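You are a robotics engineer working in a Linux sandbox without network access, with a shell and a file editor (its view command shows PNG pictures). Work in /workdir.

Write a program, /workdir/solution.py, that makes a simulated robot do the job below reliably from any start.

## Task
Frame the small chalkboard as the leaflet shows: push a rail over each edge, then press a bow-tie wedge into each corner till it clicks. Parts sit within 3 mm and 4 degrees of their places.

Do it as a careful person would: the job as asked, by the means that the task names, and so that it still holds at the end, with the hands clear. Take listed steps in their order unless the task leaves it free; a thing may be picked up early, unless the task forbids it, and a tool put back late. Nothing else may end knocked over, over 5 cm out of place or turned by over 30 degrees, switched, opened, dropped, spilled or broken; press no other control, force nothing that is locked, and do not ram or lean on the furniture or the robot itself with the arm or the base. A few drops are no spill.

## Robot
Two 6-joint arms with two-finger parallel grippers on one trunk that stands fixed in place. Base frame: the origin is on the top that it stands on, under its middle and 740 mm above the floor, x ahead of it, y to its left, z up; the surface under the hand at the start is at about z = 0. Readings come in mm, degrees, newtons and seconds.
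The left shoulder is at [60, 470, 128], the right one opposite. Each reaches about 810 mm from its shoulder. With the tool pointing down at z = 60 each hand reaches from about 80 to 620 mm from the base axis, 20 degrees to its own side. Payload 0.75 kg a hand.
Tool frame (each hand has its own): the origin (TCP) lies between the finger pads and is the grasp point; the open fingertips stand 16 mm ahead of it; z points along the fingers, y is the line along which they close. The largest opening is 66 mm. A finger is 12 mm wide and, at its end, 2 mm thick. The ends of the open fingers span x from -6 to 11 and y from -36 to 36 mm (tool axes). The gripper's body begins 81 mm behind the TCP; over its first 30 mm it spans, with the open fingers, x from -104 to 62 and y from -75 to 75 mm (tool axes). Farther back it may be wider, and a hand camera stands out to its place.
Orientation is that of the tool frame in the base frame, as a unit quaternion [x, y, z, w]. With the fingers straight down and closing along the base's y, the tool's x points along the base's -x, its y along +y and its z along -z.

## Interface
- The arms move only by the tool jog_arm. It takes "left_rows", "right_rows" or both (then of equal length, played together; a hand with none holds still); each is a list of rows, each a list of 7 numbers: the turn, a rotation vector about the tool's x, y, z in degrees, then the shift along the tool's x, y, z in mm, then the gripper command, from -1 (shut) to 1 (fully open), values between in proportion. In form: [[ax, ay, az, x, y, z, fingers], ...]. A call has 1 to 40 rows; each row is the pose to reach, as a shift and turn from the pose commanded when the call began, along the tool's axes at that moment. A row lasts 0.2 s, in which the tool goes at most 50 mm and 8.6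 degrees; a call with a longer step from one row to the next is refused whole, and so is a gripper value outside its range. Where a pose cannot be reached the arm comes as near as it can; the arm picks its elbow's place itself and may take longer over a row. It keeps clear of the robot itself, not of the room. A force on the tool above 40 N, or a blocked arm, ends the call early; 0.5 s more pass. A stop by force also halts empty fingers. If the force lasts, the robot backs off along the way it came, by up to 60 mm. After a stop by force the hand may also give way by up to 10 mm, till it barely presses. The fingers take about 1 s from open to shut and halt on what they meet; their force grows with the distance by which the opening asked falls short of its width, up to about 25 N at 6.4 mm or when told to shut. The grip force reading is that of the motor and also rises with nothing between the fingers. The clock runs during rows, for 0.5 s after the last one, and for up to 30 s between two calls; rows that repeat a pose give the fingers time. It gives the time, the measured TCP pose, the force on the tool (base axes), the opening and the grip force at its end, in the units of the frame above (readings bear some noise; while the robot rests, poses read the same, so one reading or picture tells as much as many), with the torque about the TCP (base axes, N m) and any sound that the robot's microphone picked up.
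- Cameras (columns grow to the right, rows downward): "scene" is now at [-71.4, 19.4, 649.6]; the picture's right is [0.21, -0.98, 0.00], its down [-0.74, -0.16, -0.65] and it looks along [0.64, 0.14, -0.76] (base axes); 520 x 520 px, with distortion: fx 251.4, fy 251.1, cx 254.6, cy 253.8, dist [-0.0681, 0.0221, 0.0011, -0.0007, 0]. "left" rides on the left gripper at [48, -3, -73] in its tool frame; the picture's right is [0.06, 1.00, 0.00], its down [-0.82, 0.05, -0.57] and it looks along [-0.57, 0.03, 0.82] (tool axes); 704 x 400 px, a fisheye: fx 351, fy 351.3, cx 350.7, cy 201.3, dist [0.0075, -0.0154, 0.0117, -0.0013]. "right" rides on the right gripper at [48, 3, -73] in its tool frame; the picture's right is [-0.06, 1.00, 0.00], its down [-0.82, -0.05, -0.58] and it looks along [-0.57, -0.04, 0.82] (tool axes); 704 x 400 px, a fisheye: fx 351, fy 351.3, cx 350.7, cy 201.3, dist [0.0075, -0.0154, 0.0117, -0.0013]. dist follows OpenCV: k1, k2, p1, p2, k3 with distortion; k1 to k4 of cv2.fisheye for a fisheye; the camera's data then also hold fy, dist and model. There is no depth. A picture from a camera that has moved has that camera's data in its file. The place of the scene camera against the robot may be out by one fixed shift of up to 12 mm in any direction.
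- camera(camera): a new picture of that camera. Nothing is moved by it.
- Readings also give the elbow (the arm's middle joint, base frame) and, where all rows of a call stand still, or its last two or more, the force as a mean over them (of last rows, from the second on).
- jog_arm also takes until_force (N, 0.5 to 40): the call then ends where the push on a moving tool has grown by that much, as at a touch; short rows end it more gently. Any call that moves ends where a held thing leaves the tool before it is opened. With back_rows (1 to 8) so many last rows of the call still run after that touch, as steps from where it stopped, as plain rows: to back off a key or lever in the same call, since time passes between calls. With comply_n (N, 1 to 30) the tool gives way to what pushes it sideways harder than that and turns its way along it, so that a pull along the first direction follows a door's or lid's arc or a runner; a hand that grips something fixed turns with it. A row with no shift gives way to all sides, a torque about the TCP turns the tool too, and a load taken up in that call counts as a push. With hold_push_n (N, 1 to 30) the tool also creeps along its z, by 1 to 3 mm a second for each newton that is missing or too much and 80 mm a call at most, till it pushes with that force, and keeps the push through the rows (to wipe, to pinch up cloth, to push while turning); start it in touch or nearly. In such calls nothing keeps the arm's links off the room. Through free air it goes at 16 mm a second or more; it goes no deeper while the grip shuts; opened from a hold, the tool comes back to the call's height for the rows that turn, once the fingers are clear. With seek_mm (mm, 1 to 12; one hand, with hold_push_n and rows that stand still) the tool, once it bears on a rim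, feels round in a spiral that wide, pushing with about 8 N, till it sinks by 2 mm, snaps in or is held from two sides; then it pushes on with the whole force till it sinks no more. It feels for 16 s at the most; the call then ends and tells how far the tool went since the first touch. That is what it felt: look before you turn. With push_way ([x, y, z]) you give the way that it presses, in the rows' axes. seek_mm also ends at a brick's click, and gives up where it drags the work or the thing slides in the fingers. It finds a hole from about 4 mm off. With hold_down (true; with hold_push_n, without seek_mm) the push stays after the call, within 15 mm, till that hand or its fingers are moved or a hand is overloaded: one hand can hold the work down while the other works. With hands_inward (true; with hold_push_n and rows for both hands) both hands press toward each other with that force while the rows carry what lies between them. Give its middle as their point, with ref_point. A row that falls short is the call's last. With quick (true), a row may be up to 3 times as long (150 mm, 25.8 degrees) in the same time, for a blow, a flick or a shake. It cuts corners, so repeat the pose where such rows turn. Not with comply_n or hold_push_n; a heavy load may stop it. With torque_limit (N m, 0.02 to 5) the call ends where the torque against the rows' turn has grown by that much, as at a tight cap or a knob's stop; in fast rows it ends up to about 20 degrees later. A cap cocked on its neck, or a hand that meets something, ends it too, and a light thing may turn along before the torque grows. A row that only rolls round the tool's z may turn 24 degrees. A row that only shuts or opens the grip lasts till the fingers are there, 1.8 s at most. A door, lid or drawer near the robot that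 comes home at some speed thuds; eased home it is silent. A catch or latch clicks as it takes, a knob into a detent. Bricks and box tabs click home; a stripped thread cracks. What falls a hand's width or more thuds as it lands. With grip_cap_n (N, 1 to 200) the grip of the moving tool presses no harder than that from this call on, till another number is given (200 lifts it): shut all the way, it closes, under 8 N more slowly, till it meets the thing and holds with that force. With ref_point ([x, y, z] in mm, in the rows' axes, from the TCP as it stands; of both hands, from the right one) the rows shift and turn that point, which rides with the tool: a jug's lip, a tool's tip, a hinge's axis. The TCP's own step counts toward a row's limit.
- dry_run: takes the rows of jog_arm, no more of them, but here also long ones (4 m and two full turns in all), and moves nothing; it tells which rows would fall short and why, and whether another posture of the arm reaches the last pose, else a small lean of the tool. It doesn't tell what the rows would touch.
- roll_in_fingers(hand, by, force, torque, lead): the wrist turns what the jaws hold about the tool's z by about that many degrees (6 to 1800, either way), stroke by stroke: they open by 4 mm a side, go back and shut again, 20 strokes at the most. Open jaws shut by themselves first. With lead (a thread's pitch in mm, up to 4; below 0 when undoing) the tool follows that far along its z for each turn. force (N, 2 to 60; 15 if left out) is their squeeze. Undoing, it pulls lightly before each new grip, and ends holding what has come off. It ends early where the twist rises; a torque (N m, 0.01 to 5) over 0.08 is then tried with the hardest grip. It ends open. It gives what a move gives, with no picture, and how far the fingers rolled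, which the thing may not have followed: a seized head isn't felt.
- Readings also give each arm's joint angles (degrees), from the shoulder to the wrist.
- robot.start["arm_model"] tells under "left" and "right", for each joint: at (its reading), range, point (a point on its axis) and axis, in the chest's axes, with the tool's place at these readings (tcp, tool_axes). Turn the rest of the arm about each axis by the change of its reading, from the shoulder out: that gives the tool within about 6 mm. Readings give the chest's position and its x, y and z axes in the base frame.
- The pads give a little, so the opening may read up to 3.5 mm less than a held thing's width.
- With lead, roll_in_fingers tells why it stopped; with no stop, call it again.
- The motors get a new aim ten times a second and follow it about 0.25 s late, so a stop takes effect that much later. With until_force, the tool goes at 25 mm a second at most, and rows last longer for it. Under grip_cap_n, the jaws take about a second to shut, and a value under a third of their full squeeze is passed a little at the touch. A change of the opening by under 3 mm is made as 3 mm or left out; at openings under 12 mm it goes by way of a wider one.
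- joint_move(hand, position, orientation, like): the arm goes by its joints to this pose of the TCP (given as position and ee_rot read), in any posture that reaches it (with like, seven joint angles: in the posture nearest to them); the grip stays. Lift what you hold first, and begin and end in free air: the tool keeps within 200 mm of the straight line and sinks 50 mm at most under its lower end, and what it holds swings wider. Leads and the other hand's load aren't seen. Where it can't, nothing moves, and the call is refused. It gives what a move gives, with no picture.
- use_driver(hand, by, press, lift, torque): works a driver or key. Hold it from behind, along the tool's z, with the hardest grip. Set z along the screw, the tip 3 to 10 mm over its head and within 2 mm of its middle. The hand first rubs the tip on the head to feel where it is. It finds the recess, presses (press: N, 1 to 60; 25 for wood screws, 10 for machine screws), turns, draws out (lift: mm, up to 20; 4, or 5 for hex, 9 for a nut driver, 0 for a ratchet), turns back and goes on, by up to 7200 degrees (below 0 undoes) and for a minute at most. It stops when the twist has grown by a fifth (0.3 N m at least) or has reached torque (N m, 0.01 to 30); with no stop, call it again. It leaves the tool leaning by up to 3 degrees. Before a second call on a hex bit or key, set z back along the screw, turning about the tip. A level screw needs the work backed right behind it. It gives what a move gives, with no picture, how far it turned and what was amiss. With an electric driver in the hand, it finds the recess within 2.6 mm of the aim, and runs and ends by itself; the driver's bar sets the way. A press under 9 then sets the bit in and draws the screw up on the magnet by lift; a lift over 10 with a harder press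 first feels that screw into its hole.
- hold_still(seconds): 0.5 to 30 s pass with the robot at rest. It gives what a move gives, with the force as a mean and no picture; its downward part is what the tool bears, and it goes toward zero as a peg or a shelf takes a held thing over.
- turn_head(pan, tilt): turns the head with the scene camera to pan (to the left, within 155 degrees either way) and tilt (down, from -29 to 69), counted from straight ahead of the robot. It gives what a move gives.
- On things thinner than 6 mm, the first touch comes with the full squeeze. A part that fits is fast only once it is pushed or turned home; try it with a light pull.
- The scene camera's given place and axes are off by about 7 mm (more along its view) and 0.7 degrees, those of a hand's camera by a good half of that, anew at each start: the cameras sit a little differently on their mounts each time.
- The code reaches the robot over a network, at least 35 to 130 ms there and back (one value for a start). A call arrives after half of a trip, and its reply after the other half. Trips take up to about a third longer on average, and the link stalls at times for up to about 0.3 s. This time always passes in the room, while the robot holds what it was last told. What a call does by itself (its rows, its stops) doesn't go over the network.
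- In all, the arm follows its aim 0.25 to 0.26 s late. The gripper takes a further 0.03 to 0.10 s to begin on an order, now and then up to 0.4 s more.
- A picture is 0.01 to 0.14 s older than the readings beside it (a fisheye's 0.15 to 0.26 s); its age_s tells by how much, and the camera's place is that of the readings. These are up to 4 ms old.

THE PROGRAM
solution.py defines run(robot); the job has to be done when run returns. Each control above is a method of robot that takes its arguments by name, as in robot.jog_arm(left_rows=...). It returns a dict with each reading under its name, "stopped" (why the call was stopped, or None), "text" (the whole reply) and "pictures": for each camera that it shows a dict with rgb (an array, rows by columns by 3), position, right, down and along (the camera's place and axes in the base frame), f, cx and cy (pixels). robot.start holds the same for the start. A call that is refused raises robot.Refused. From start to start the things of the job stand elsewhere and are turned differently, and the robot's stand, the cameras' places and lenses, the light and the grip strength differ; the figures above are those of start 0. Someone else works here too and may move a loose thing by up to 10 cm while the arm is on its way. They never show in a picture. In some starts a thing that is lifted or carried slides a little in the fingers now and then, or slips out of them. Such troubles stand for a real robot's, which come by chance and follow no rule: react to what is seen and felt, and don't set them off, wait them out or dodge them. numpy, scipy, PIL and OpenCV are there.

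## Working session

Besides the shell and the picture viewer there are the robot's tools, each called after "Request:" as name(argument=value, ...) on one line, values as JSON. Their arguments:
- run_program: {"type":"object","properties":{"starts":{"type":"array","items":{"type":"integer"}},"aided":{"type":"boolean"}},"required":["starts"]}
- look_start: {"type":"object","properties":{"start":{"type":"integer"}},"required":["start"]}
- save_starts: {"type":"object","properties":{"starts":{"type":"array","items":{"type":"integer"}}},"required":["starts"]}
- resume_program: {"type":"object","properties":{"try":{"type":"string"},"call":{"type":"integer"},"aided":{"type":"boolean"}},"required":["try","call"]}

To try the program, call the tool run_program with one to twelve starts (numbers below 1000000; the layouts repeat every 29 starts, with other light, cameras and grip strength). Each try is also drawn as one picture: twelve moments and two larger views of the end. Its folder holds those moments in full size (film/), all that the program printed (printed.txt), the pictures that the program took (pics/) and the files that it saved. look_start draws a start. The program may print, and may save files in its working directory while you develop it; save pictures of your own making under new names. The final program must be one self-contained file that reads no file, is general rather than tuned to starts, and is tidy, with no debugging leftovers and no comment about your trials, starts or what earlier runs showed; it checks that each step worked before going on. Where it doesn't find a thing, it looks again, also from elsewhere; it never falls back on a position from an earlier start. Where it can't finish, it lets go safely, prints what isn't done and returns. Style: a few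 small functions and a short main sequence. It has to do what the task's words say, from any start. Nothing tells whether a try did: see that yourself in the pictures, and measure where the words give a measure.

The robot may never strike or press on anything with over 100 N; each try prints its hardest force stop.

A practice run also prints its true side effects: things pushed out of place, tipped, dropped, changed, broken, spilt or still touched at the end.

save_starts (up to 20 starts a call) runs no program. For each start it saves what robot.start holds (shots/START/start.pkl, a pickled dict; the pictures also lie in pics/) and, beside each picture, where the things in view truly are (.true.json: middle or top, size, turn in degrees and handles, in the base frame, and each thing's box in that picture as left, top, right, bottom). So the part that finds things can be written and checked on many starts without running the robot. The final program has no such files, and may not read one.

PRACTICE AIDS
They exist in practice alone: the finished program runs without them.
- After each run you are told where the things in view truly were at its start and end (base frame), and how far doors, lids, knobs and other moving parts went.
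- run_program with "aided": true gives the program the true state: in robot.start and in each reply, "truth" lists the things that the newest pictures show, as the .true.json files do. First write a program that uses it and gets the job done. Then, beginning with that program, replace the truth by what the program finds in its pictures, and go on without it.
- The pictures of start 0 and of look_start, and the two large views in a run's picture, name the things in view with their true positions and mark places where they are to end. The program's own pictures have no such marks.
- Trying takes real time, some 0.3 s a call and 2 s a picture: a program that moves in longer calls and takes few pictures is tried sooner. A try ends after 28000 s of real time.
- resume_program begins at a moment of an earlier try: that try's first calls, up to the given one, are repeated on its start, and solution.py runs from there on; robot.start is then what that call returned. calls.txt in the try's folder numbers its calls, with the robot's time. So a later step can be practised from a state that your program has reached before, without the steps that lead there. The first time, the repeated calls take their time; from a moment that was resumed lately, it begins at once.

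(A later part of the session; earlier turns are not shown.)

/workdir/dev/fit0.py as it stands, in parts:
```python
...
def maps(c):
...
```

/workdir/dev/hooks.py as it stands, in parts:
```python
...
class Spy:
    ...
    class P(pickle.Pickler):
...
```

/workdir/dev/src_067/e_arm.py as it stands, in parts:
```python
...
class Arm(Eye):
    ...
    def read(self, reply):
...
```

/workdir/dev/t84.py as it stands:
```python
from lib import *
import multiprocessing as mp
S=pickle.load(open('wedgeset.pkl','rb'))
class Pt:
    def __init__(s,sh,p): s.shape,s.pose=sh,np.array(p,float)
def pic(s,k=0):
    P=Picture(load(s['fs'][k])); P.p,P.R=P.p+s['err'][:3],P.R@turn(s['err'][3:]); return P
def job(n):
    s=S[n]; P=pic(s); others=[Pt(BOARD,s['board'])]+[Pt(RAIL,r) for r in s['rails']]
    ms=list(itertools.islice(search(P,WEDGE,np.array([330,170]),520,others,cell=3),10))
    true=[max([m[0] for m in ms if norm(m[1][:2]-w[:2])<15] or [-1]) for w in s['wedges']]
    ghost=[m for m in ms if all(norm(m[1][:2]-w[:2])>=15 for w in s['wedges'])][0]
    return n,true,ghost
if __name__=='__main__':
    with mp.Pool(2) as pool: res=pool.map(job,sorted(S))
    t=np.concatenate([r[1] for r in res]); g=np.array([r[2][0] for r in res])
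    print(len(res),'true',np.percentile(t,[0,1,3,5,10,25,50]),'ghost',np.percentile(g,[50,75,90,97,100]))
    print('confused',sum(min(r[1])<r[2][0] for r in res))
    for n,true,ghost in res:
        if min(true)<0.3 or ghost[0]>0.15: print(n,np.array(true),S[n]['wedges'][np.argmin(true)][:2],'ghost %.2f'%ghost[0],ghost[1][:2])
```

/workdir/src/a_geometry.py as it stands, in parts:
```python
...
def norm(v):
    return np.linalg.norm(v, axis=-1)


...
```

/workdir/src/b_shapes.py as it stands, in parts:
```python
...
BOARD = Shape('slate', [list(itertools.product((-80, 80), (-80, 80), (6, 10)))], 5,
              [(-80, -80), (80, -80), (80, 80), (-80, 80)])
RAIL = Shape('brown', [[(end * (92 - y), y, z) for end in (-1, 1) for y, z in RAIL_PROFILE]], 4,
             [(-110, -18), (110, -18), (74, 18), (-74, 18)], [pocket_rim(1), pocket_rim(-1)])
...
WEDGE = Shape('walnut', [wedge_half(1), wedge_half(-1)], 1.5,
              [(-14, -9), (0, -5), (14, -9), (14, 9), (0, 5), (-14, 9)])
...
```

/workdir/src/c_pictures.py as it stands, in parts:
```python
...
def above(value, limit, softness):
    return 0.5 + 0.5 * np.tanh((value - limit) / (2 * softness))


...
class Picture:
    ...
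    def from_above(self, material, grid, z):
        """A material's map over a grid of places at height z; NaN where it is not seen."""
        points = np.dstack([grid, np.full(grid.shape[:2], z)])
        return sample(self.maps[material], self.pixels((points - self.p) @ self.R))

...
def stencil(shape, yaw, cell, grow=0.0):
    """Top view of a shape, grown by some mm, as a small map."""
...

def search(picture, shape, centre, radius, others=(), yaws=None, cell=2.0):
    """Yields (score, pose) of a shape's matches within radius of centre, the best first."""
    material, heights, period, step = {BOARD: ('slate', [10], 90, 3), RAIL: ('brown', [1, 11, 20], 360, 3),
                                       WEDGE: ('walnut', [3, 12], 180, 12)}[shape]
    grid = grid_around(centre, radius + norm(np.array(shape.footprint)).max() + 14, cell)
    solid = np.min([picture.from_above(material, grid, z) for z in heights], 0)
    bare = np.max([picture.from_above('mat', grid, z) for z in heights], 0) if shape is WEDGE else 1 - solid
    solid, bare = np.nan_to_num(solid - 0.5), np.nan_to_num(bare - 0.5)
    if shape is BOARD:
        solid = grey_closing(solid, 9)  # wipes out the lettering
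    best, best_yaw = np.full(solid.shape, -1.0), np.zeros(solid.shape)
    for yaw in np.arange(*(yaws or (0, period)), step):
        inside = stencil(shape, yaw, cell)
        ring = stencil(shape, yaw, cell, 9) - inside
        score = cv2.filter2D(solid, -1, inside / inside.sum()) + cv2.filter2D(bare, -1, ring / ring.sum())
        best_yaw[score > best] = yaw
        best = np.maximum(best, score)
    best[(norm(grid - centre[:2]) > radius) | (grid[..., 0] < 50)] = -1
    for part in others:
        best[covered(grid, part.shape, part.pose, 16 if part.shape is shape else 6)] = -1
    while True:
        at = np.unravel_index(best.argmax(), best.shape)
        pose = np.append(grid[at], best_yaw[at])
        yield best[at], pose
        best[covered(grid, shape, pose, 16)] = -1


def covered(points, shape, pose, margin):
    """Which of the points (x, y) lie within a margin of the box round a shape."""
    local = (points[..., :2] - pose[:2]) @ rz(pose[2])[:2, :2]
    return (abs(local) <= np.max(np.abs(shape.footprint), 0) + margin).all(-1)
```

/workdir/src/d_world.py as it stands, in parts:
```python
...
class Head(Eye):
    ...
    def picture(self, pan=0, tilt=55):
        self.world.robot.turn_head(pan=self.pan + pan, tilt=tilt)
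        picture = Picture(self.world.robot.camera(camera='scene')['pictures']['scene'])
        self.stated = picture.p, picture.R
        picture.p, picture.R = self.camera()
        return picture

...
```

View /workdir/dev/m1.png

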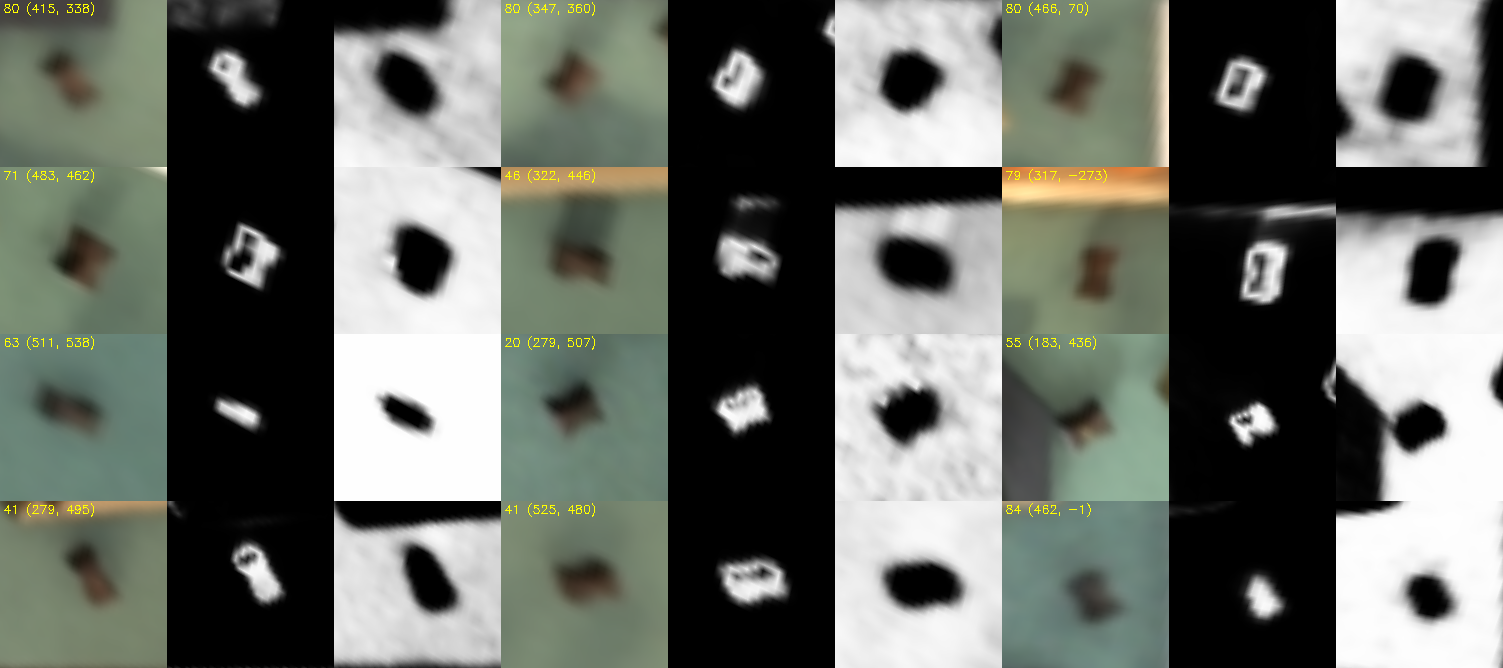

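```bash
cd /workdir/dev; cat > t86.py <<'E'
from t84 import *
def variants(P):
    r,g,b=np.log(P.rgb).transpose(2,0,1); green=(r-g<-0.08)&(b<g)&(g>3.8)
    red,blue,light=(v-np.median(v[green]) for v in (r-g,b-g,g)); w=P.maps['walnut']; mat=P.maps['mat']
    s1=above(red-blue,0.17,0.03)*above(-light,0.25,0.07)
    return dict(old=w,s1=s1,s2=np.maximum(s1,above(-light,0.7,0.07)),s3=np.maximum(s1,above(red,0.03,0.02)*above(-light,0.6,0.07)),s4=(1-mat)*P.maps['dark'],s5=P.maps['dark'])
def job(n):
    s=S[n]; P=pic(s); others=[Pt(BOARD,s['board'])]+[Pt(RAIL,r) for r in s['rails']]; out={}
    for k,m in variants(P).items():
        P.maps['walnut']=m
        ms=list(itertools.islice(search(P,WEDGE,np.array([330,170]),520,others,cell=3),8))
        true=[max([m[0] for m in ms if norm(m[1][:2]-w[:2])<26] or [-1]) for w in s['wedges']]
        ghost=[m for m in ms if all(norm(m[1][:2]-w[:2])>=26 for w in s['wedges'])][0]
        out[k]=n,true,ghost
    return out
if __name__=='__main__':
    with mp.Pool(2) as pool: R=pool.map(job,sorted(S))
    for k in R[0]:
        res=[r[k] for r in R]; t=np.concatenate([r[1] for r in res]); g=np.array([r[2][0] for r in res])
        print(k,'true',np.percentile(t,[0,1,3,5,10,25,50]),'ghost',np.percentile(g,[50,75,90,97,100]),'confused',sum(min(r[1])<r[2][0] for r in res))
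        print('    low',[(n,round(float(min(t)),2)) for n,t,g in sorted(res,key=lambda r:min(r[1]))[:5]],'ghosts',[(n,*map(int,g[1][:2])) for n,t,g in sorted(res,key=lambda r:-r[2][0])[:4]])
E
OMP_NUM_THREADS=1 python t86.py
```

```text
old true [-1.   -0.08  0.19  0.29  0.35  0.42  0.49] ghost [-0.    0.01  0.03  0.05  0.07] confused 3
    low [(46, -1.0), (71, -1.0), (80, -1.0), (79, 0.13), (41, 0.19)] ghosts [(18, 663, 560), (66, 660, 551), (17, 663, 551), (40, 663, 569)]
s1 true [0.12 0.2  0.31 0.34 0.39 0.46 0.53] ghost [0.12 0.14 0.16 0.18 0.21] confused 0
    low [(80, 0.12), (46, 0.18), (63, 0.19), (84, 0.21), (20, 0.26)] ghosts [(27, 372, 419), (22, 402, 578), (49, 240, 398), (60, 246, 566)]
s2 true [-1.   -1.    0.28  0.41  0.45  0.52  0.57] ghost [0.41 0.48 0.61 0.72 0.75] confused 20
    low [(20, -1.0), (46, -1.0), (63, -1.0), (71, -1.0), (80, -1.0)] ghosts [(63, 63, 425), (52, 87, 377), (33, 81, 455), (90, 51, 437)]
s3 true [-1.   -1.    0.37  0.42  0.46  0.54  0.59] ghost [0.4  0.43 0.51 0.59 0.64] confused 12
    low [(20, -1.0), (46, -1.0), (63, -1.0), (80, -1.0), (41, 0.34)] ghosts [(52, 87, 383), (63, 63, 425), (90, 54, 446), (33, 72, 446)]
s4 true [-1.   -1.    0.34  0.4   0.48  0.55  0.62] ghost [0.32 0.33 0.34 0.35 0.37] confused 6
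    low [(20, -1.0), (46, -1.0), (80, -1.0), (41, 0.3), (71, 0.31)] ghosts [(52, 150, 437), (58, 102, 386), (62, 63, 431), (63, 147, 431)]
s5 true [-1.   -1.   -1.   -1.   -1.    0.67  0.74] ghost [0.84 0.9  0.94 0.98 0.99] confused 68
    low [(20, -1.0), (24, -1.0), (29, -1.0), (32, -1.0), (41, -1.0)] ghosts [(63, 696, 20), (90, 654, -52), (79, 636, -121), (52, 711, 11)]
```

```bash
cd /workdir/dev; cat > t87.py <<'E'
from t84 import *
import lib,inspect
src=open('/workdir/src/c_pictures.py').read(); src=src[src.index('def search'):src.index('def covered')]
def variant(a,b):
    assert a in src; g=dict(vars(lib)); exec(src.replace(a,b),g); return g['search']
A='    if shape is BOARD:\n'
V={f'close{k}':variant(A,f'    solid = grey_closing(solid, {k})\n'+A) for k in (3,5,7)}
B='solid = np.min([picture.from_above(material, grid, z) for z in heights], 0)'
V.update({f'pre{k}':variant(B,f'solid = np.min([grey_closing(picture.from_above(material, grid, z), {k}) for z in heights], 0)') for k in (5,)})
def job(n):
    s=S[n]; P=pic(s); others=[Pt(BOARD,s['board'])]+[Pt(RAIL,r) for r in s['rails']]; out={}
    for k,search in V.items():
        ms=list(itertools.islice(search(P,WEDGE,np.array([330,170]),520,others,cell=3),8))
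        true=[max([m[0] for m in ms if norm(m[1][:2]-w[:2])<26] or [-1]) for w in s['wedges']]
        ghost=[m for m in ms if all(norm(m[1][:2]-w[:2])>=26 for w in s['wedges'])][0]
        out[k]=n,true,ghost
    return out
if __name__=='__main__':
    with mp.Pool(2) as pool: R=pool.map(job,sorted(S))
    for k in R[0]:
        res=[r[k] for r in R]; t=np.concatenate([r[1] for r in res]); g=np.array([r[2][0] for r in res])
        print(k,'true',np.percentile(t,[0,1,3,5,10,25,50]),'ghost',np.percentile(g,[50,75,90,97,100]),'confused',sum(min(r[1])<r[2][0] for r in res))
        print('    low',[(n,round(float(min(t)),2)) for n,t,g in sorted(res,key=lambda r:min(r[1]))[:7]],'ghosts',[(n,*map(int,g[1][:2])) for n,t,g in sorted(res,key=lambda r:-r[2][0])[:4]])
E
OMP_NUM_THREADS=1 python t87.py
```

```text
close3 true [-1.    0.07  0.21  0.32  0.37  0.44  0.5 ] ghost [0.01 0.03 0.05 0.07 0.08] confused 1
    low [(80, -1.0), (46, 0.01), (71, 0.03), (63, 0.19), (79, 0.19), (84, 0.21), (20, 0.21)] ghosts [(18, 663, 560), (66, 666, 554), (50, 639, 572), (65, 663, 566)]
close5 true [-1.    0.08  0.23  0.32  0.37  0.44  0.5 ] ghost [0.02 0.04 0.06 0.07 0.09] confused 1
    low [(80, -1.0), (46, 0.02), (71, 0.07), (63, 0.19), (84, 0.21), (20, 0.21), (41, 0.24)] ghosts [(18, 663, 560), (50, 639, 572), (17, 657, 551), (66, 666, 554)]
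close7 true [0.02 0.1  0.25 0.32 0.37 0.44 0.5 ] ghost [0.03 0.05 0.07 0.08 0.1 ] confused 0
    low [(46, 0.02), (80, 0.03), (71, 0.1), (63, 0.19), (84, 0.21), (20, 0.21), (41, 0.24)] ghosts [(79, 288, -46), (18, 663, 560), (50, 639, 572), (23, 675, 551)]
pre5 true [0.08 0.17 0.27 0.32 0.38 0.45 0.51] ghost [0.05 0.06 0.08 0.09 0.11] confused 0
    low [(46, 0.08), (80, 0.08), (71, 0.18), (63, 0.19), (84, 0.21), (20, 0.21), (41, 0.26)] ghosts [(23, 597, 551), (18, 663, 560), (59, 627, 569), (62, 627, 557)]
```

```bash
cd /workdir/dev; cat > t88.py <<'E'
from t84 import *
import lib
src=open('/workdir/src/c_pictures.py').read(); src=src[src.index('def search'):src.index('def covered')]
def variant(*pairs):
    s=src
    for a,b in pairs: assert a in s; s=s.replace(a,b)
    g=dict(vars(lib)); exec(s,g); return g['search']
H=lambda h:("('walnut', [3, 12]",f"('walnut', {h}")
SE={'h3_12':variant(),'h7':variant(H([7]))}
def maps(P):
    r,g,b=np.log(P.rgb).transpose(2,0,1); green=(r-g<-0.08)&(b<g)&(g>3.8)
    red,blue,light=(v-np.median(v[green]) for v in (r-g,b-g,g)); w=P.maps['walnut']; mat=P.maps['mat']
    d=above(red-blue,0.17,0.03)*above(-light,0.25,0.07)
    Wn=dict(old=w,wide=d*above(blue+0.6*red,-0.08,0.03),wide2=d*above(blue+0.8*red,-0.05,0.03),inv=above(red+.5*blue,0.1,0.02)*above(red-blue,0.1,0.03)*above(-light,0.25,0.07)*above(blue+0.6*red,-0.08,0.03))
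    M=dict(old=mat,m5=above(-red-.5*blue,-0.07,0.02))
    return Wn,M
def job(n):
    s=S[n]; P=pic(s); others=[Pt(BOARD,s['board'])]+[Pt(RAIL,r) for r in s['rails']]; out={}; Wn,M=maps(P)
    for (ks,search),kw,km in itertools.product(SE.items(),Wn,M):
        P.maps['walnut'],P.maps['mat']=Wn[kw],M[km]
        ms=list(itertools.islice(search(P,WEDGE,np.array([330,170]),520,others,cell=3),8))
        true=[max([m[0] for m in ms if norm(m[1][:2]-w[:2])<26] or [-1]) for w in s['wedges']]
        ghost=[m for m in ms if all(norm(m[1][:2]-w[:2])>=26 for w in s['wedges'])][0]
        out[ks,kw,km]=n,true,ghost
    return out
if __name__=='__main__':
    with mp.Pool(2) as pool: R=pool.map(job,sorted(S))
    for k in R[0]:
        res=[r[k] for r in R]; t=np.concatenate([r[1] for r in res]); g=np.array([r[2][0] for r in res])
        print(*k,'true',np.percentile(t,[0,1,3,10,50]),'ghost',np.percentile(g,[50,90,100]),'low',[n for n,t,g in sorted(res,key=lambda r:min(r[1]))[:3]])
E
time OMP_NUM_THREADS=1 python t88.py
```

```text
h3_12 old old true [-1.   -0.08  0.19  0.35  0.49] ghost [-0.    0.03  0.07] low [46, 71, 80]
h3_12 old m5 true [0.04 0.06 0.15 0.29 0.42] ghost [-0.    0.02  0.06] low [80, 71, 55]
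h3_12 wide old true [0.06 0.16 0.25 0.36 0.5 ] ghost [0.02 0.06 0.1 ] low [80, 46, 71]
h3_12 wide m5 true [0.08 0.13 0.22 0.3  0.44] ghost [0.01 0.05 0.08] low [63, 55, 84]
h3_12 wide2 old true [0.07 0.19 0.27 0.36 0.51] ghost [0.05 0.09 0.11] low [80, 46, 71]
h3_12 wide2 m5 true [0.08 0.14 0.22 0.3  0.44] ghost [0.03 0.08 0.11] low [63, 55, 84]
h3_12 inv old true [-1.    0.1   0.22  0.36  0.52] ghost [-0.    0.04  0.1 ] low [80, 46, 71]
h3_12 inv m5 true [0.08 0.17 0.22 0.28 0.46] ghost [-0.    0.01  0.05] low [80, 55, 20]
h7 old old true [0.02 0.12 0.25 0.42 0.53] ghost [0.11 0.15 0.17] low [80, 46, 71]
h7 old m5 true [0.08 0.15 0.22 0.35 0.47] ghost [0.09 0.14 0.18] low [80, 79, 55]
h7 wide old true [0.14 0.23 0.31 0.44 0.54] ghost [0.15 0.18 0.2 ] low [80, 46, 71]
h7 wide m5 true [0.16 0.22 0.3  0.37 0.48] ghost [0.14 0.18 0.2 ] low [55, 80, 63]
h7 wide2 old true [0.16 0.26 0.32 0.44 0.54] ghost [0.18 0.21 0.23] low [80, 46, 71]
h7 wide2 m5 true [0.17 0.22 0.31 0.37 0.48] ghost [0.17 0.21 0.22] low [55, 63, 84]
h7 inv old true [0.09 0.22 0.32 0.45 0.56] ghost [0.11 0.15 0.19] low [46, 80, 71]
h7 inv m5 true [0.19 0.24 0.32 0.39 0.49] ghost [0.09 0.13 0.15] low [55, 80, 46]
real	1m56.536s
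user	3m41.483s
sys	0m8.661s
```

```bash
cd /workdir/dev; python - <<'E'
s=open('t88.py').read()
s=s.replace("SE={'h3_12':variant(),'h7':variant(H([7]))}","""G=lambda a,b:('stencil(shape, yaw, cell, 9) - inside',f'stencil(shape, yaw, cell, {b}) - stencil(shape, yaw, cell, {a})')
SE={'h3_12 gap':variant(G(6,14)),'h7 gap':variant(H([7]),G(6,14)),'h5_10 gap':variant(H([5,10]),G(6,14))}""")
s=s.replace("wide2=d*above(blue+0.8*red,-0.05,0.03),","")
open('t88.py','w').write(s)
E
time OMP_NUM_THREADS=1 python t88.py
```

```text
h3_12 gap old old true [0.2  0.23 0.39 0.47 0.62] ghost [0.04 0.09 0.13] low [80, 71, 63]
h3_12 gap old m5 true [0.18 0.24 0.35 0.45 0.6 ] ghost [0.02 0.07 0.11] low [63, 55, 71]
h3_12 gap wide old true [0.21 0.3  0.38 0.48 0.64] ghost [0.07 0.11 0.15] low [63, 80, 84]
h3_12 gap wide m5 true [0.18 0.26 0.35 0.46 0.61] ghost [0.07 0.11 0.15] low [63, 55, 84]
h3_12 gap inv old true [0.23 0.32 0.39 0.46 0.65] ghost [0.03 0.1  0.15] low [80, 48, 46]
h3_12 gap inv m5 true [0.26 0.29 0.37 0.44 0.63] ghost [0.02 0.08 0.14] low [55, 48, 80]
h7 gap old old true [0.27 0.42 0.52 0.66 0.78] ghost [0.19 0.24 0.26] low [46, 80, 71]
h7 gap old m5 true [0.32 0.41 0.48 0.61 0.74] ghost [0.17 0.22 0.26] low [55, 63, 80]
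h7 gap wide old true [0.42 0.47 0.59 0.67 0.8 ] ghost [0.24 0.27 0.28] low [80, 46, 63]
h7 gap wide m5 true [0.35 0.48 0.55 0.63 0.75] ghost [0.23 0.26 0.27] low [63, 55, 84]
h7 gap inv old true [0.4  0.49 0.57 0.69 0.81] ghost [0.21 0.25 0.26] low [46, 80, 34]
h7 gap inv m5 true [0.41 0.47 0.56 0.64 0.77] ghost [0.2  0.23 0.26] low [55, 63, 34]
h5_10 gap old old true [0.23 0.32 0.44 0.57 0.71] ghost [0.12 0.17 0.2 ] low [80, 46, 71]
h5_10 gap old m5 true [0.25 0.32 0.39 0.54 0.67] ghost [0.1  0.15 0.18] low [63, 55, 80]
h5_10 gap wide old true [0.32 0.4  0.5  0.59 0.73] ghost [0.17 0.21 0.24] low [63, 80, 46]
h5_10 gap wide m5 true [0.25 0.37 0.47 0.56 0.7 ] ghost [0.16 0.2  0.23] low [63, 55, 84]
h5_10 gap inv old true [0.32 0.45 0.49 0.59 0.74] ghost [0.14 0.18 0.23] low [80, 46, 48]
h5_10 gap inv m5 true [0.35 0.4  0.46 0.55 0.71] ghost [0.12 0.17 0.23] low [55, 80, 48]
real	2m4.707s
user	3m57.971s
sys	0m7.909s
```

```bash
cd /workdir; ls; wc -l src/*; cat build.sh; cat src/a_geometry.py src/b_shapes.py
```

```text
__pycache__
build.sh
dev
pics
runs
shots
solution.py
src
start0
  102 src/a_geometry.py
   86 src/b_shapes.py
  185 src/c_pictures.py
  191 src/d_world.py
  277 src/e_arm.py
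  155 src/f_finding.py
  248 src/g_handling.py
  158 src/h_fallen.py
  189 src/i_job.py
   45 src/j_main.py
 1636 total
#!/bin/bash
cd /workdir; cat src/[a-y]_*.py "$@" > solution.py; python -m py_compile solution.py && wc -l solution.py
python dev/lint.py
"""Frames the chalkboard: four rails over its edges, then a wedge into each corner.

The head camera finds the parts. Each hand camera calibrates its arm on the board and
measures every part again before and after it is touched. The left hand assembles; the
right hand only brings over what the left cannot reach. Units: mm, degrees, newtons.
"""
import contextlib
import copy
import itertools

import cv2
import numpy as np
from scipy.linalg import block_diag
from scipy.ndimage import distance_transform_edt, gaussian_filter1d, grey_closing, map_coordinates, maximum_filter
from scipy.spatial import ConvexHull
from scipy.spatial.transform import Rotation


class Trouble(Exception):
    """A step did not work."""


# ---------------------------------------------------------------- geometry

def turn(vector):
    return cv2.Rodrigues(np.radians(np.asarray(vector, float)))[0]


def rotvec(R):
    return Rotation.from_matrix(R).as_rotvec(degrees=True)


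def rx(a):
    return turn([a, 0, 0])


def ry(a):
    return turn([0, a, 0])


def rz(a):
    return turn([0, 0, a])


def wrap(a, period=360):
    return (a + period / 2) % period - period / 2


def bearing(v):
    return np.degrees(np.arctan2(v[1], v[0]))


def norm(v):
    return np.linalg.norm(v, axis=-1)


def on_mat(pose, z=0.0):
    """The point at height z over a pose (x, y, yaw)."""
    return np.array([pose[0], pose[1], z])


def shifted(pose, x, y, yaw=0.0):
    """The pose that lies at (x, y, yaw) as seen from the given one."""
    return pose + rz(pose[2]) @ [x, y, yaw]


def relative(pose, to):
    x, y, yaw = rz(-to[2]) @ (pose - to)
    return np.array([x, y, wrap(yaw)])


UP = np.array([0.0, 0.0, 1.0])
DOWN = np.diag([-1.0, 1.0, -1.0])
SHOULDER = np.array([60.0, 470.0, 128.0])
UPPER_ARM = np.array([59.55, 0.0, 300.04])
FOREARM, HAND = 300.0, 199.75
FLANGE = ry(-90) @ DOWN


def forward(side, q):
    """Tool position and axes at the joint angles q; side is 1 (left) or -1."""
    base = rz(-side * q[0])
    fore = base @ ry(q[1] + q[2] - 90)
    R = fore @ rx(-side * q[3]) @ ry(q[4]) @ rx(-side * q[5]) @ FLANGE
    wrist = SHOULDER * [1, side, 1] + base @ ry(q[1]) @ UPPER_ARM + FOREARM * fore[:, 0]
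    return wrist + HAND * R[:, 2], R


def inverse(side, p, R):
    """Joint angles for a tool pose; beyond its reach the arm is stretched out."""
    d = p - HAND * R[:, 2] - SHOULDER * [1, side, 1]
    upper = norm(UPPER_ARM)
    span = min(norm(d), upper + FOREARM - 1e-6)
    crank = np.arctan2(UPPER_ARM[0], UPPER_ARM[2])
    lift = np.arccos((upper**2 + span**2 - FOREARM**2) / (2 * upper * span))
    bend = np.arccos((upper**2 + FOREARM**2 - span**2) / (2 * upper * FOREARM))
    q2, q3 = np.degrees([np.arctan2(norm(d[:2]), d[2]) - lift - crank, np.pi - bend + crank])
    M = (rz(bearing(d)) @ ry(q2 + q3 - 90)).T @ R @ FLANGE.T
    return np.array([-side * bearing(d), q2, q3, -side * bearing([-M[2, 0], M[1, 0]]),
                     np.degrees(np.arccos(M[0, 0])), -side * bearing([M[0, 2], M[0, 1]])])


# ---------------------------------------------------------------- shapes

class Shape:
    """Points along the edges of a thing made of convex pieces (which may join at x = 0)."""

    def __init__(self, material, pieces, spacing, footprint=None, rims=()):
        self.material, self.footprint, self.pieces = material, footprint, np.array(pieces)
        self.middle = UP * self.pieces[..., 2].max() / 2
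        self.hull = np.unique(ConvexHull(np.vstack(pieces)).equations.round(4), axis=0)
        edges = []
        for corners in map(np.array, pieces):
            hull = ConvexHull(corners)
            faces = hull.equations[:, :3]
            for i, k in itertools.product(range(len(faces)), range(3)):
                j = hull.neighbors[i, k]
                a, b = corners[np.delete(hull.simplices[i], k)]
                if j > i and faces[i] @ faces[j] < 0.9999 and (a[0] or b[0]):
                    edges.append((a, b, faces[i], faces[j], False))
        for rim in map(np.array, rims):
            for a, b in zip(rim, rim[1:]):
                inward = rim.mean(0) - (a + b) / 2
                edges.append((a, b, UP, inward / norm(inward) - UP, True))
        rows = []
        for a, b, *rest in edges:
            n = max(1, int(norm(b - a) / (1 if rest[-1] else spacing)))
            rows += [(a + (b - a) * (k + 0.5) / n, (b - a) / norm(b - a), *rest) for k in range(n)]
        self.points, self.along, self.face, self.next_face, self.is_rim = map(np.array, zip(*rows))

    def only(self, kept):
        """The same shape with just some of its points."""
        shape = copy.copy(self)
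        for name in 'points', 'along', 'face', 'next_face', 'is_rim':
            setattr(shape, name, getattr(self, name)[kept])
        return shape

    def outline(self, eye):
        """Which of the points lie on a contour as seen from eye."""
        sight = eye - self.points
        return self.is_rim | ((sight * self.face).sum(1) * (sight * self.next_face).sum(1) < 0)

    def distance(self, points):
        """About how far points in the shape's frame are outside it."""
        return (points @ self.hull[:, :3].T + self.hull[:, 3]).max(-1)

    def hides(self, points, eye):
        """Which of the points are behind the shape or right beside it, as seen from eye."""
        rate = (eye - points) @ self.hull[:, :3].T + 1e-9
        crossing = (1.5 - points @ self.hull[:, :3].T - self.hull[:, 3]) / rate
        return np.where(rate < 0, crossing, 0).max(1).clip(0) < np.where(rate > 0, crossing, 1).min(1)


def pocket_rim(end):
    """Rim of the half socket in the mitre at one end (1 or -1) of a rail."""
    corners = [(5.25, 0), (9.2, 14.2), (-9.2, 14.2), (-5.25, 0)]
    return [[end * x, y, 22] for x, y, _ in (shifted(np.array([90, 2, 135]), *c) for c in corners)]


def wedge_half(end):
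    """Corners of one half of a wedge, which is chamfered above and below."""
    return [[end * x, sign * (4.97 + x * 0.29 - inset), z] for z, inset in ((0, 1.4), (1.4, 0), (12.7, 0), (14, 1.3))
            for x in (0, 14.05 - inset) for sign in (-1, 1)]


def finger_tip(sign, width):
    """Corners of the last 30 mm of a finger, in the tool frame."""
    return [[x, sign * (width / 2 + y), z]
            for xs, ys, z in [((9.1, -0.8), (-0.56, 1.06), 16), ((14.4, -14.1), (3.56, 16.5), -14)]
            for x in xs for y in ys]


RAIL_PROFILE = [(-18, 0), (18, 0), (18, 19.8), (15.8, 22), (-15.8, 22), (-18, 19.8)]
BOARD = Shape('slate', [list(itertools.product((-80, 80), (-80, 80), (6, 10)))], 5,
              [(-80, -80), (80, -80), (80, 80), (-80, 80)])
RAIL = Shape('brown', [[(end * (92 - y), y, z) for end in (-1, 1) for y, z in RAIL_PROFILE]], 4,
             [(-110, -18), (110, -18), (74, 18), (-74, 18)], [pocket_rim(1), pocket_rim(-1)])
POCKETS = [RAIL.only(RAIL.is_rim & (end * RAIL.points[:, 0] > 0)) for end in (1, -1)]
ENDS = RAIL.only(abs(RAIL.along[:, 0]) < 0.9)
WEDGE = Shape('walnut', [wedge_half(1), wedge_half(-1)], 1.5,
              [(-14, -9), (0, -5), (14, -9), (14, 9), (0, 5), (-14, 9)])
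FINGERS = Shape('dark', [finger_tip(sign, 66) for sign in (-1, 1)], 2)
TIP = np.array([4.0, 0.0, 17.9])
HAND_POINTS = np.array([(x, sign * y, z) for sign in (-1, 1) for x, y, z in [
    (4, 27, 10), (-14, 37, -14), (14, 37, -14), (-28, 43, -60), (28, 43, -60), (-25, 75, -81), (25, 75, -81),
    (62, 10, -73), (-65, 35, -100), (-104, 35, -105), (-104, 35, -145), (45, 45, -200), (-45, 45, -200)]])
```

```bash
cd /workdir; cat src/c_pictures.py src/d_world.py
```

```text
# ---------------------------------------------------------------- pictures

def above(value, limit, softness):
    return 0.5 + 0.5 * np.tanh((value - limit) / (2 * softness))


def sample(image, uv):
    uv = uv.astype(np.float32)
    return cv2.remap(image, uv[..., 0], uv[..., 1], cv2.INTER_LINEAR, borderValue=np.nan)


class Picture:
    """A picture with its lens and a map (0 to 1) for each material."""

    def __init__(self, data):
        self.data = data
        self.R = np.array([data['right'], data['down'], data['along']], float).T
        self.R = Rotation.from_matrix(self.R).as_matrix()
        self.p = np.array(data['position'], float)
        self.rgb = cv2.GaussianBlur(data['rgb'].astype(np.float32), (0, 0), 0.7) + 4
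        r, g, b = np.log(self.rgb).transpose(2, 0, 1)
        green = (r - g < -0.08) & (b < g) & (g > 3.8)
        if green.sum() < 500:
            green[:] = True
        red, blue, light = (v - np.median(v[green]) for v in (r - g, b - g, g))
        brown = above(red, 0.25, 0.035)
        self.maps = {
            'light': light,
            'mat': above(-red, -0.09, 0.02),
            'dark': above(-light, 0.3, 0.06),
            'brown': brown,
            'wood': brown * above(-blue, 0.17, 0.03),
            'walnut': above(red - blue, 0.17, 0.03) * above(blue, -0.22, 0.03) * above(-light, 0.25, 0.07),
            'slate': above(red, 0.08, 0.02) * above(blue, 0.03, 0.03) * above(-light, 0.25, 0.06)}

    def pixels(self, X):
        """Pixels of points given in the camera's frame."""
        d, k = self.data, self.data['dist']
        x, y, z = np.moveaxis(X, -1, 0)
        if d['model'] == 'fisheye':
            r = np.hypot(x, y) + 1e-9
            t = np.arctan2(r, z)
            gain = t * np.polyval([*k[::-1], 1], t * t) / r
            u, v = x * gain, y * gain
        else:
            x, y = x / np.maximum(z, 1), y / np.maximum(z, 1)
            r2 = x * x + y * y
            gain = np.polyval([k[4], k[1], k[0], 1], r2)
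            u = x * gain + 2 * k[2] * x * y + k[3] * (r2 + 2 * x * x)
            v = y * gain + 2 * k[3] * x * y + k[2] * (r2 + 2 * y * y)
        return np.stack([u * d['f'] + d['cx'], v * d['fy'] + d['cy']], -1)

    def hide(self, points, margin):
        """Marks the hull of points (camera's frame) as not seen."""
        hull = cv2.convexHull(np.int32(np.round(self.pixels(points))))
        for image in self.maps.values():
            cv2.fillConvexPoly(image, hull, np.nan)
            cv2.polylines(image, [hull], True, np.nan, 2 * margin)

    def from_above(self, material, grid, z):
        """A material's map over a grid of places at height z; NaN where it is not seen."""
        points = np.dstack([grid, np.full(grid.shape[:2], z)])
        return sample(self.maps[material], self.pixels((points - self.p) @ self.R))

    def edges(self, shape, R, t, others, reach):
        """Finds the contour of a shape at (R, t), among others, within reach pixels.

        Gives the points found, their pixels and normals, and the points that could have been seen."""
        X = shape.points @ R.T + t
        i = shape.outline(-R.T @ t) & (~shape.is_rim | (reach <= 6))
        for other, M, origin in others:
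            # An edge does not show in front of a thing of its own colour either.
            depth = np.where(shape.is_rim | (other is not shape), 1, 3)[:, None]
            i &= ~other.hides((X * depth - origin) @ M, -origin @ M)
        i = np.flatnonzero(i)
        if not len(i):
            return i, np.zeros((0, 2)), np.zeros((0, 2)), i
        X = X[i]
        uv = self.pixels(X)
        normal = (self.pixels(X + 0.1 * shape.along[i] @ R.T) - uv)[:, ::-1] * [1, -1]
        outward = self.pixels(X + 0.1 * (shape.face + shape.next_face)[i] @ R.T) - uv
        normal *= (np.sign((normal * outward).sum(1)) / (norm(normal) + 1e-9))[:, None]
        s = np.arange(-reach - 3, reach + 3.1, 0.5)
        lines = uv[:, None] + normal[:, None] * s[:, None]
        profile = np.where(shape.is_rim[i, None], 2 * sample(self.maps['light'], lines),
                           sample(self.maps[shape.material], lines))
        drop = -7.5 * gaussian_filter1d(profile, 2.5, order=1, mode='nearest', truncate=2.4)
        in_view = i[np.isfinite(drop[:, len(s) // 2])]
        colours = np.nan_to_num(sample(self.rgb, lines))
        slope = norm(gaussian_filter1d(colours, 1.2, axis=1, order=1, mode='nearest'))
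        # A wedge's faces take on the colour of what is near, so right at its contour any contrast counts.
        drop = np.nan_to_num(np.maximum(drop, slope / 13) if shape is WEDGE and reach <= 6 else drop)
        rows, columns = np.arange(len(uv)), np.arange(len(s))
        k = np.argmax(drop * np.exp(-0.5 * (s / reach)**2) * (abs(s) <= reach), 1)
        peak = np.argmax(slope * (abs(columns - k[:, None]) <= 3), 1).clip(1, len(s) - 2)
        a, b, c = (slope[rows, peak + step] for step in (-1, 0, 1))
        found = (drop[rows, k] > 0.3) & (b >= a) & (b >= c)
        offset = s[peak] + 0.25 * (a - c) / np.minimum(a - 2 * b + c, -1e-6)
        return i[found], (uv + normal * offset[:, None])[found], normal[found], in_view


def fit(picture, placed, x0, cov, reach, count=1, hint=0.0):
    """Refines the estimate (x0, cov), from x0 + hint on, till the first count things placed(x) match the picture.

    A thing is (shape, R, t). Gives the new estimate, the share of their contours that fits, and for
    the first thing that share among its lengthwise edges and among its other ones."""
    x, x0, prior = np.append(x0 + hint, 0.0), np.append(x0, 0.0), np.linalg.inv(block_diag(cov, 0.25))
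    for reach in [r for r in (36, 24, 16, 10, 6, 4, 3, 2) if r <= reach]:
        things = placed(x[:-1])
        edges = [picture.edges(*things[k], things[:k] + things[k + 1:], reach) for k in range(count)]

        def misses(x):
            return [((picture.pixels(shape.points[i] @ R.T + t) - uv) * normal).sum(1) + x[-1]
                    for (shape, R, t), (i, uv, normal, _) in zip(placed(x[:-1]), edges)]

        miss = np.concatenate(misses(x))
        J = np.array([np.concatenate(misses(x + step)) - miss for step in 0.01 * np.eye(len(x))]).T / 0.01
        scale, start = max(0.5, reach / 6), x
        for _ in range(8):
            weighted = J.T / (1 + ((miss + J @ (x - start)) / scale)**2) / max(1.25, scale)**2
            information = prior + weighted @ J
            x = start + np.linalg.solve(information, prior @ (x0 - start) - weighted @ miss)
    fitting, in_view = [e[0][abs(miss) < 1.2] for miss, e in zip(misses(x), edges)], [e[3] for e in edges]
    lengthwise = abs(things[0][0].along[:, 0]) > 0.9
    share = sum(map(len, fitting)) / max(sum(map(len, in_view)), 20)
    shares = [kind[fitting[0]].sum() / max(kind[in_view[0]].sum(), 8) for kind in (lengthwise, ~lengthwise)]
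    return x[:-1], np.linalg.inv(information)[:-1, :-1], share, shares


def ends_seen(picture, rail, *others):
    """Whether the ends of a rail (shape, R, t) match the picture when they may shift a little on their own."""
    _, R, t = rail
    x, _, share, _ = fit(picture, lambda x: [(ENDS, R, t + R[:, :2] @ x), *others], np.zeros(2), 2 * np.eye(2), 6)
    return share > 0.5 and norm(x) < 3


def grid_around(centre, radius, cell):
    steps = np.arange(-(radius // cell), radius // cell + 1) * cell
    return np.stack(np.meshgrid(centre[0] + steps, centre[1] + steps), -1)


def stencil(shape, yaw, cell, grow=0.0):
    """Top view of a shape, grown by some mm, as a small map."""
    half = int((norm(np.array(shape.footprint)).max() + 14) / cell)
    image = np.zeros((8 * half + 4, 8 * half + 4), np.float32)
    corners = np.int32((np.array(shape.footprint) @ rz(yaw)[:2, :2].T * 4 / cell + 4 * half + 1.5) * 16)
    cv2.fillPoly(image, [corners], 1, shift=4)
    if grow:
        cv2.polylines(image, [corners], True, 1, int(8 * grow / cell), shift=4)
    return cv2.resize(image, None, fx=0.25, fy=0.25, interpolation=cv2.INTER_AREA)


def search(picture, shape, centre, radius, others=(), yaws=None, cell=2.0):
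    """Yields (score, pose) of a shape's matches within radius of centre, the best first."""
    material, heights, period, step = {BOARD: ('slate', [10], 90, 3), RAIL: ('brown', [1, 11, 20], 360, 3),
                                       WEDGE: ('walnut', [3, 12], 180, 12)}[shape]
    grid = grid_around(centre, radius + norm(np.array(shape.footprint)).max() + 14, cell)
    solid = np.min([picture.from_above(material, grid, z) for z in heights], 0)
    bare = np.max([picture.from_above('mat', grid, z) for z in heights], 0) if shape is WEDGE else 1 - solid
    solid, bare = np.nan_to_num(solid - 0.5), np.nan_to_num(bare - 0.5)
    if shape is BOARD:
        solid = grey_closing(solid, 9)  # wipes out the lettering
    best, best_yaw = np.full(solid.shape, -1.0), np.zeros(solid.shape)
    for yaw in np.arange(*(yaws or (0, period)), step):
        inside = stencil(shape, yaw, cell)
        ring = stencil(shape, yaw, cell, 9) - inside
        score = cv2.filter2D(solid, -1, inside / inside.sum()) + cv2.filter2D(bare, -1, ring / ring.sum())
        best_yaw[score > best] = yaw
        best = np.maximum(best, score)
    best[(norm(grid - centre[:2]) > radius) | (grid[..., 0] < 50)] = -1
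    for part in others:
        best[covered(grid, part.shape, part.pose, 16 if part.shape is shape else 6)] = -1
    while True:
        at = np.unravel_index(best.argmax(), best.shape)
        pose = np.append(grid[at], best_yaw[at])
        yield best[at], pose
        best[covered(grid, shape, pose, 16)] = -1


def covered(points, shape, pose, margin):
    """Which of the points (x, y) lie within a margin of the box round a shape."""
    local = (points[..., :2] - pose[:2]) @ rz(pose[2])[:2, :2]
    return (abs(local) <= np.max(np.abs(shape.footprint), 0) + margin).all(-1)


# ---------------------------------------------------------------- what is known

class World:
    """One joint estimate of the robot's errors and of the parts' poses, and what else stands about."""

    def __init__(self, robot):
        self.robot, self.x, self.cov = robot, np.zeros(0), np.zeros((0, 0))
        self.board, self.parts, self.rails, self.wedges = None, [], {}, {}
        self.room, self.stray, self.phantoms, self.clicks, self.rim_depths = None, None, [], 0, {}
        self.left, self.right, self.head = Arm(self, 'left'), Arm(self, 'right'), Head(self)

    def add(self, sigmas):
        self.x = np.append(self.x, np.zeros(len(sigmas)))
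        self.cov = block_diag(self.cov, np.diag(np.square(sigmas)))
        return slice(len(self.x) - len(sigmas), len(self.x))

    def frame(self):
        return [self.board, *self.rails.values()]

    def loose(self, shape=None):
        placed = self.frame() + list(self.wedges.values())
        return [part for part in self.parts if part not in placed and shape in (None, part.shape)]

    def others(self, part):
        return [other for other in self.parts if other is not part]

    def allow_shift(self, sigma):
        for part in self.frame():
            part.put(part.pose, sigma)

    def home(self, edge, out=0.0):
        """The pose of the rail of an edge, or that many mm short of it."""
        return shifted(shifted(self.board.pose, 0, 0, edge), 0, -92 - out)

    def centre_board(self):
        """Once its edges are hidden in the rails, the board is where they are."""
        offs = [relative(shifted(rail.pose, 0, 92, -edge), self.board.pose) for edge, rail in self.rails.items()]
        if (np.ptp(offs, axis=0) < [7, 7, 3]).all():
            self.board.put(shifted(self.board.pose, *np.median(offs, 0)), 0.5)

    def meeting(self, corner):
        """The two rails of a corner, which is named after the edge that it follows."""
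        return self.rails[corner], self.rails[(corner + 90) % 360]

    def pockets(self, corner):
        """The wedge's pose in a corner by each of its two rails."""
        return [shifted(rail.pose, 90 * end, 2, 45 * end) for rail, end in zip(self.meeting(corner), (1, -1))]

    def socket(self, corner):
        one, other = self.pockets(corner)
        return shifted(one, *relative(other, one) / 2)


class Part:
    """A thing that lies flat at height z, with its pose (x, y, yaw) kept in the world's estimate."""

    def __init__(self, world, shape, pose):
        self.world, self.shape, self.slot = world, shape, world.add(np.zeros(3))
        self.z, self.missed, self.tried = 0.0, False, []
        self.put(pose, 6)

    @property
    def pose(self):
        return self.world.x[self.slot].copy()

    def put(self, pose, sigma):
        """The part may have moved: it is now about at pose."""
        world = self.world
        world.x[self.slot] = pose
        world.cov[self.slot, self.slot] += np.diag([1, 1, 9 if self.shape is WEDGE else 0.5]) * sigma**2
        if self not in world.parts:
            world.parts.append(self)

    def points(self, pose=None):
        pose = self.pose if pose is None else pose
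        return self.shape.points @ rz(pose[2]).T + on_mat(pose, self.z)

    def distance(self, points):
        return self.shape.distance((points - on_mat(self.pose, self.z)) @ rz(self.pose[2]))


def misfit(part, goal):
    """About how far the ends of a rail, or the board's corners, are from where they belong."""
    return norm(relative(part.pose, goal) * [1, 1, 1.6])


class Room:
    """The free space round all that is neither mat nor part, from one picture of the head camera."""
    CELL, LEVEL = 5.0, 10.0

    def __init__(self, picture, parts):
        self.grid = grid_around((340, 130), 700, self.CELL)
        levels = np.arange(0, 300, self.LEVEL)
        standing = np.ones(self.grid.shape[:2], bool)
        for part in parts:
            standing &= ~covered(self.grid, part.shape, part.pose, 12)
        height = np.zeros(standing.shape)
        for z in levels:
            standing &= picture.from_above('mat', self.grid, z) < 0.2
            height += self.LEVEL * standing
        # Low things may be open at their edge, so they count as high as what is right behind it.
        low = (height > 25) & (height <= 200)
        height = np.where(low, maximum_filter(height * low, 13), height * (height > 200))
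        # The tall things are leaflets, which lean back from their foot.
        behind_foot = np.zeros(height.shape)
        for k in range(1, height.shape[1]):
            behind_foot[:, k] = (behind_foot[:, k - 1] + self.CELL) * (height[:, k] > 0)
        beyond_mat = (height[:, abs(self.grid[0, :, 0] - 420) < 220] > 200).mean(1) > 0.9
        height = np.where(height > 200, np.minimum(height, 2 * behind_foot), height)
        # What stands on the next table keeps back from its edge.
        height[beyond_mat] = np.minimum(height, 0.8 * self.CELL * distance_transform_edt(height))[beyond_mat]
        self.free = self.CELL * np.array([distance_transform_edt(height <= z) - distance_transform_edt(height > z)
                                          for z in levels - self.LEVEL * (levels > 0)], np.float32)

    def clearance(self, points):
        """Level distance from each point to the nearest obstacle of its height."""
        cells = (points - on_mat(self.grid[0, 0])) / [self.CELL, self.CELL, self.LEVEL]
        return map_coordinates(self.free, np.moveaxis(cells, -1, 0)[[2, 1, 0]], order=1, mode='nearest')


class Eye:
    """A camera whose errors are part of the world's estimate."""
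    load = None

    def in_hand(self):
        return [self.load.seen()] if self.load else []

    def measure(self, picture, reach, part=None, offset=(0, 0)):
        """Fits the frame, and a part if one is given, to a picture; tells whether they are really there.

        The offset tells about how far from their places they seem to lie."""
        world, n = self.world, len(self.world.x)
        parts = list(dict.fromkeys([part or world.board] + world.frame()))
        everything = list(dict.fromkeys(parts + world.parts))
        in_hand = self.in_hand()

        def placed(x):
            p, R = self.camera(x)
            p, R = p + x[n:n + 3], turn(x[n + 3:]) @ R
            return [(part.shape, R.T @ rz(x[part.slot][2]), R.T @ (on_mat(x[part.slot], part.z) - p))
                    for part in everything] + in_hand

        jitter = np.diag(np.square([0.3] * 3 + [0.1] * 3))
        x, cov, share, shares = fit(picture, placed, np.append(world.x, np.zeros(6)), block_diag(world.cov, jitter),
                                    reach, len(parts), -np.pad(offset, (n, 4)))
        if part and part.shape is RAIL:
            good = shares[0] > 0.3 and ends_seen(picture, *placed(x))
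        else:
            good = min(shares) > 0.33 if part else share > 0.5
        if good:
            world.x, world.cov = x[:n].copy(), cov[:n, :n]
            picture.p, picture.R = self.camera()
        return good

    def measure_socket(self, picture, corner):
        """Measures the frame, and then each half of one socket by its rim alone."""
        rails = self.world.meeting(corner)

        def placed(x):
            p, R = self.camera()
            return [(pocket, R.T @ rz(rail.pose[2]), R.T @ (on_mat(rail.pose[:2] + shift) - p))
                    for pocket, rail, shift in zip(POCKETS, rails, x.reshape(2, 2))] + self.in_hand()

        for sigma, reach in (1.2, 10), (5, 36):
            self.world.allow_shift(sigma)
            self.measure(picture, reach)
            x, _, share, _ = fit(picture, placed, np.zeros(4), np.eye(4), 6, 2)
            if share > 0.65:
                for rail, shift in zip(rails, x.reshape(2, 2)):
                    rail.put(rail.pose + [*shift, 0], 0.3)
                return True
        return False


class Head(Eye):
    def __init__(self, world):
        self.world, self.slot = world, world.add([9.0] * 3 + [0.7] * 3)
        self.pan = world.robot.start['head pan, tilt'][0]

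    def picture(self, pan=0, tilt=55):
        self.world.robot.turn_head(pan=self.pan + pan, tilt=tilt)
        picture = Picture(self.world.robot.camera(camera='scene')['pictures']['scene'])
        self.stated = picture.p, picture.R
        picture.p, picture.R = self.camera()
        return picture

    def camera(self, x=None):
        errors = (self.world.x if x is None else x)[self.slot]
        return self.stated[0] + errors[:3], self.stated[1] @ turn(errors[3:])
```

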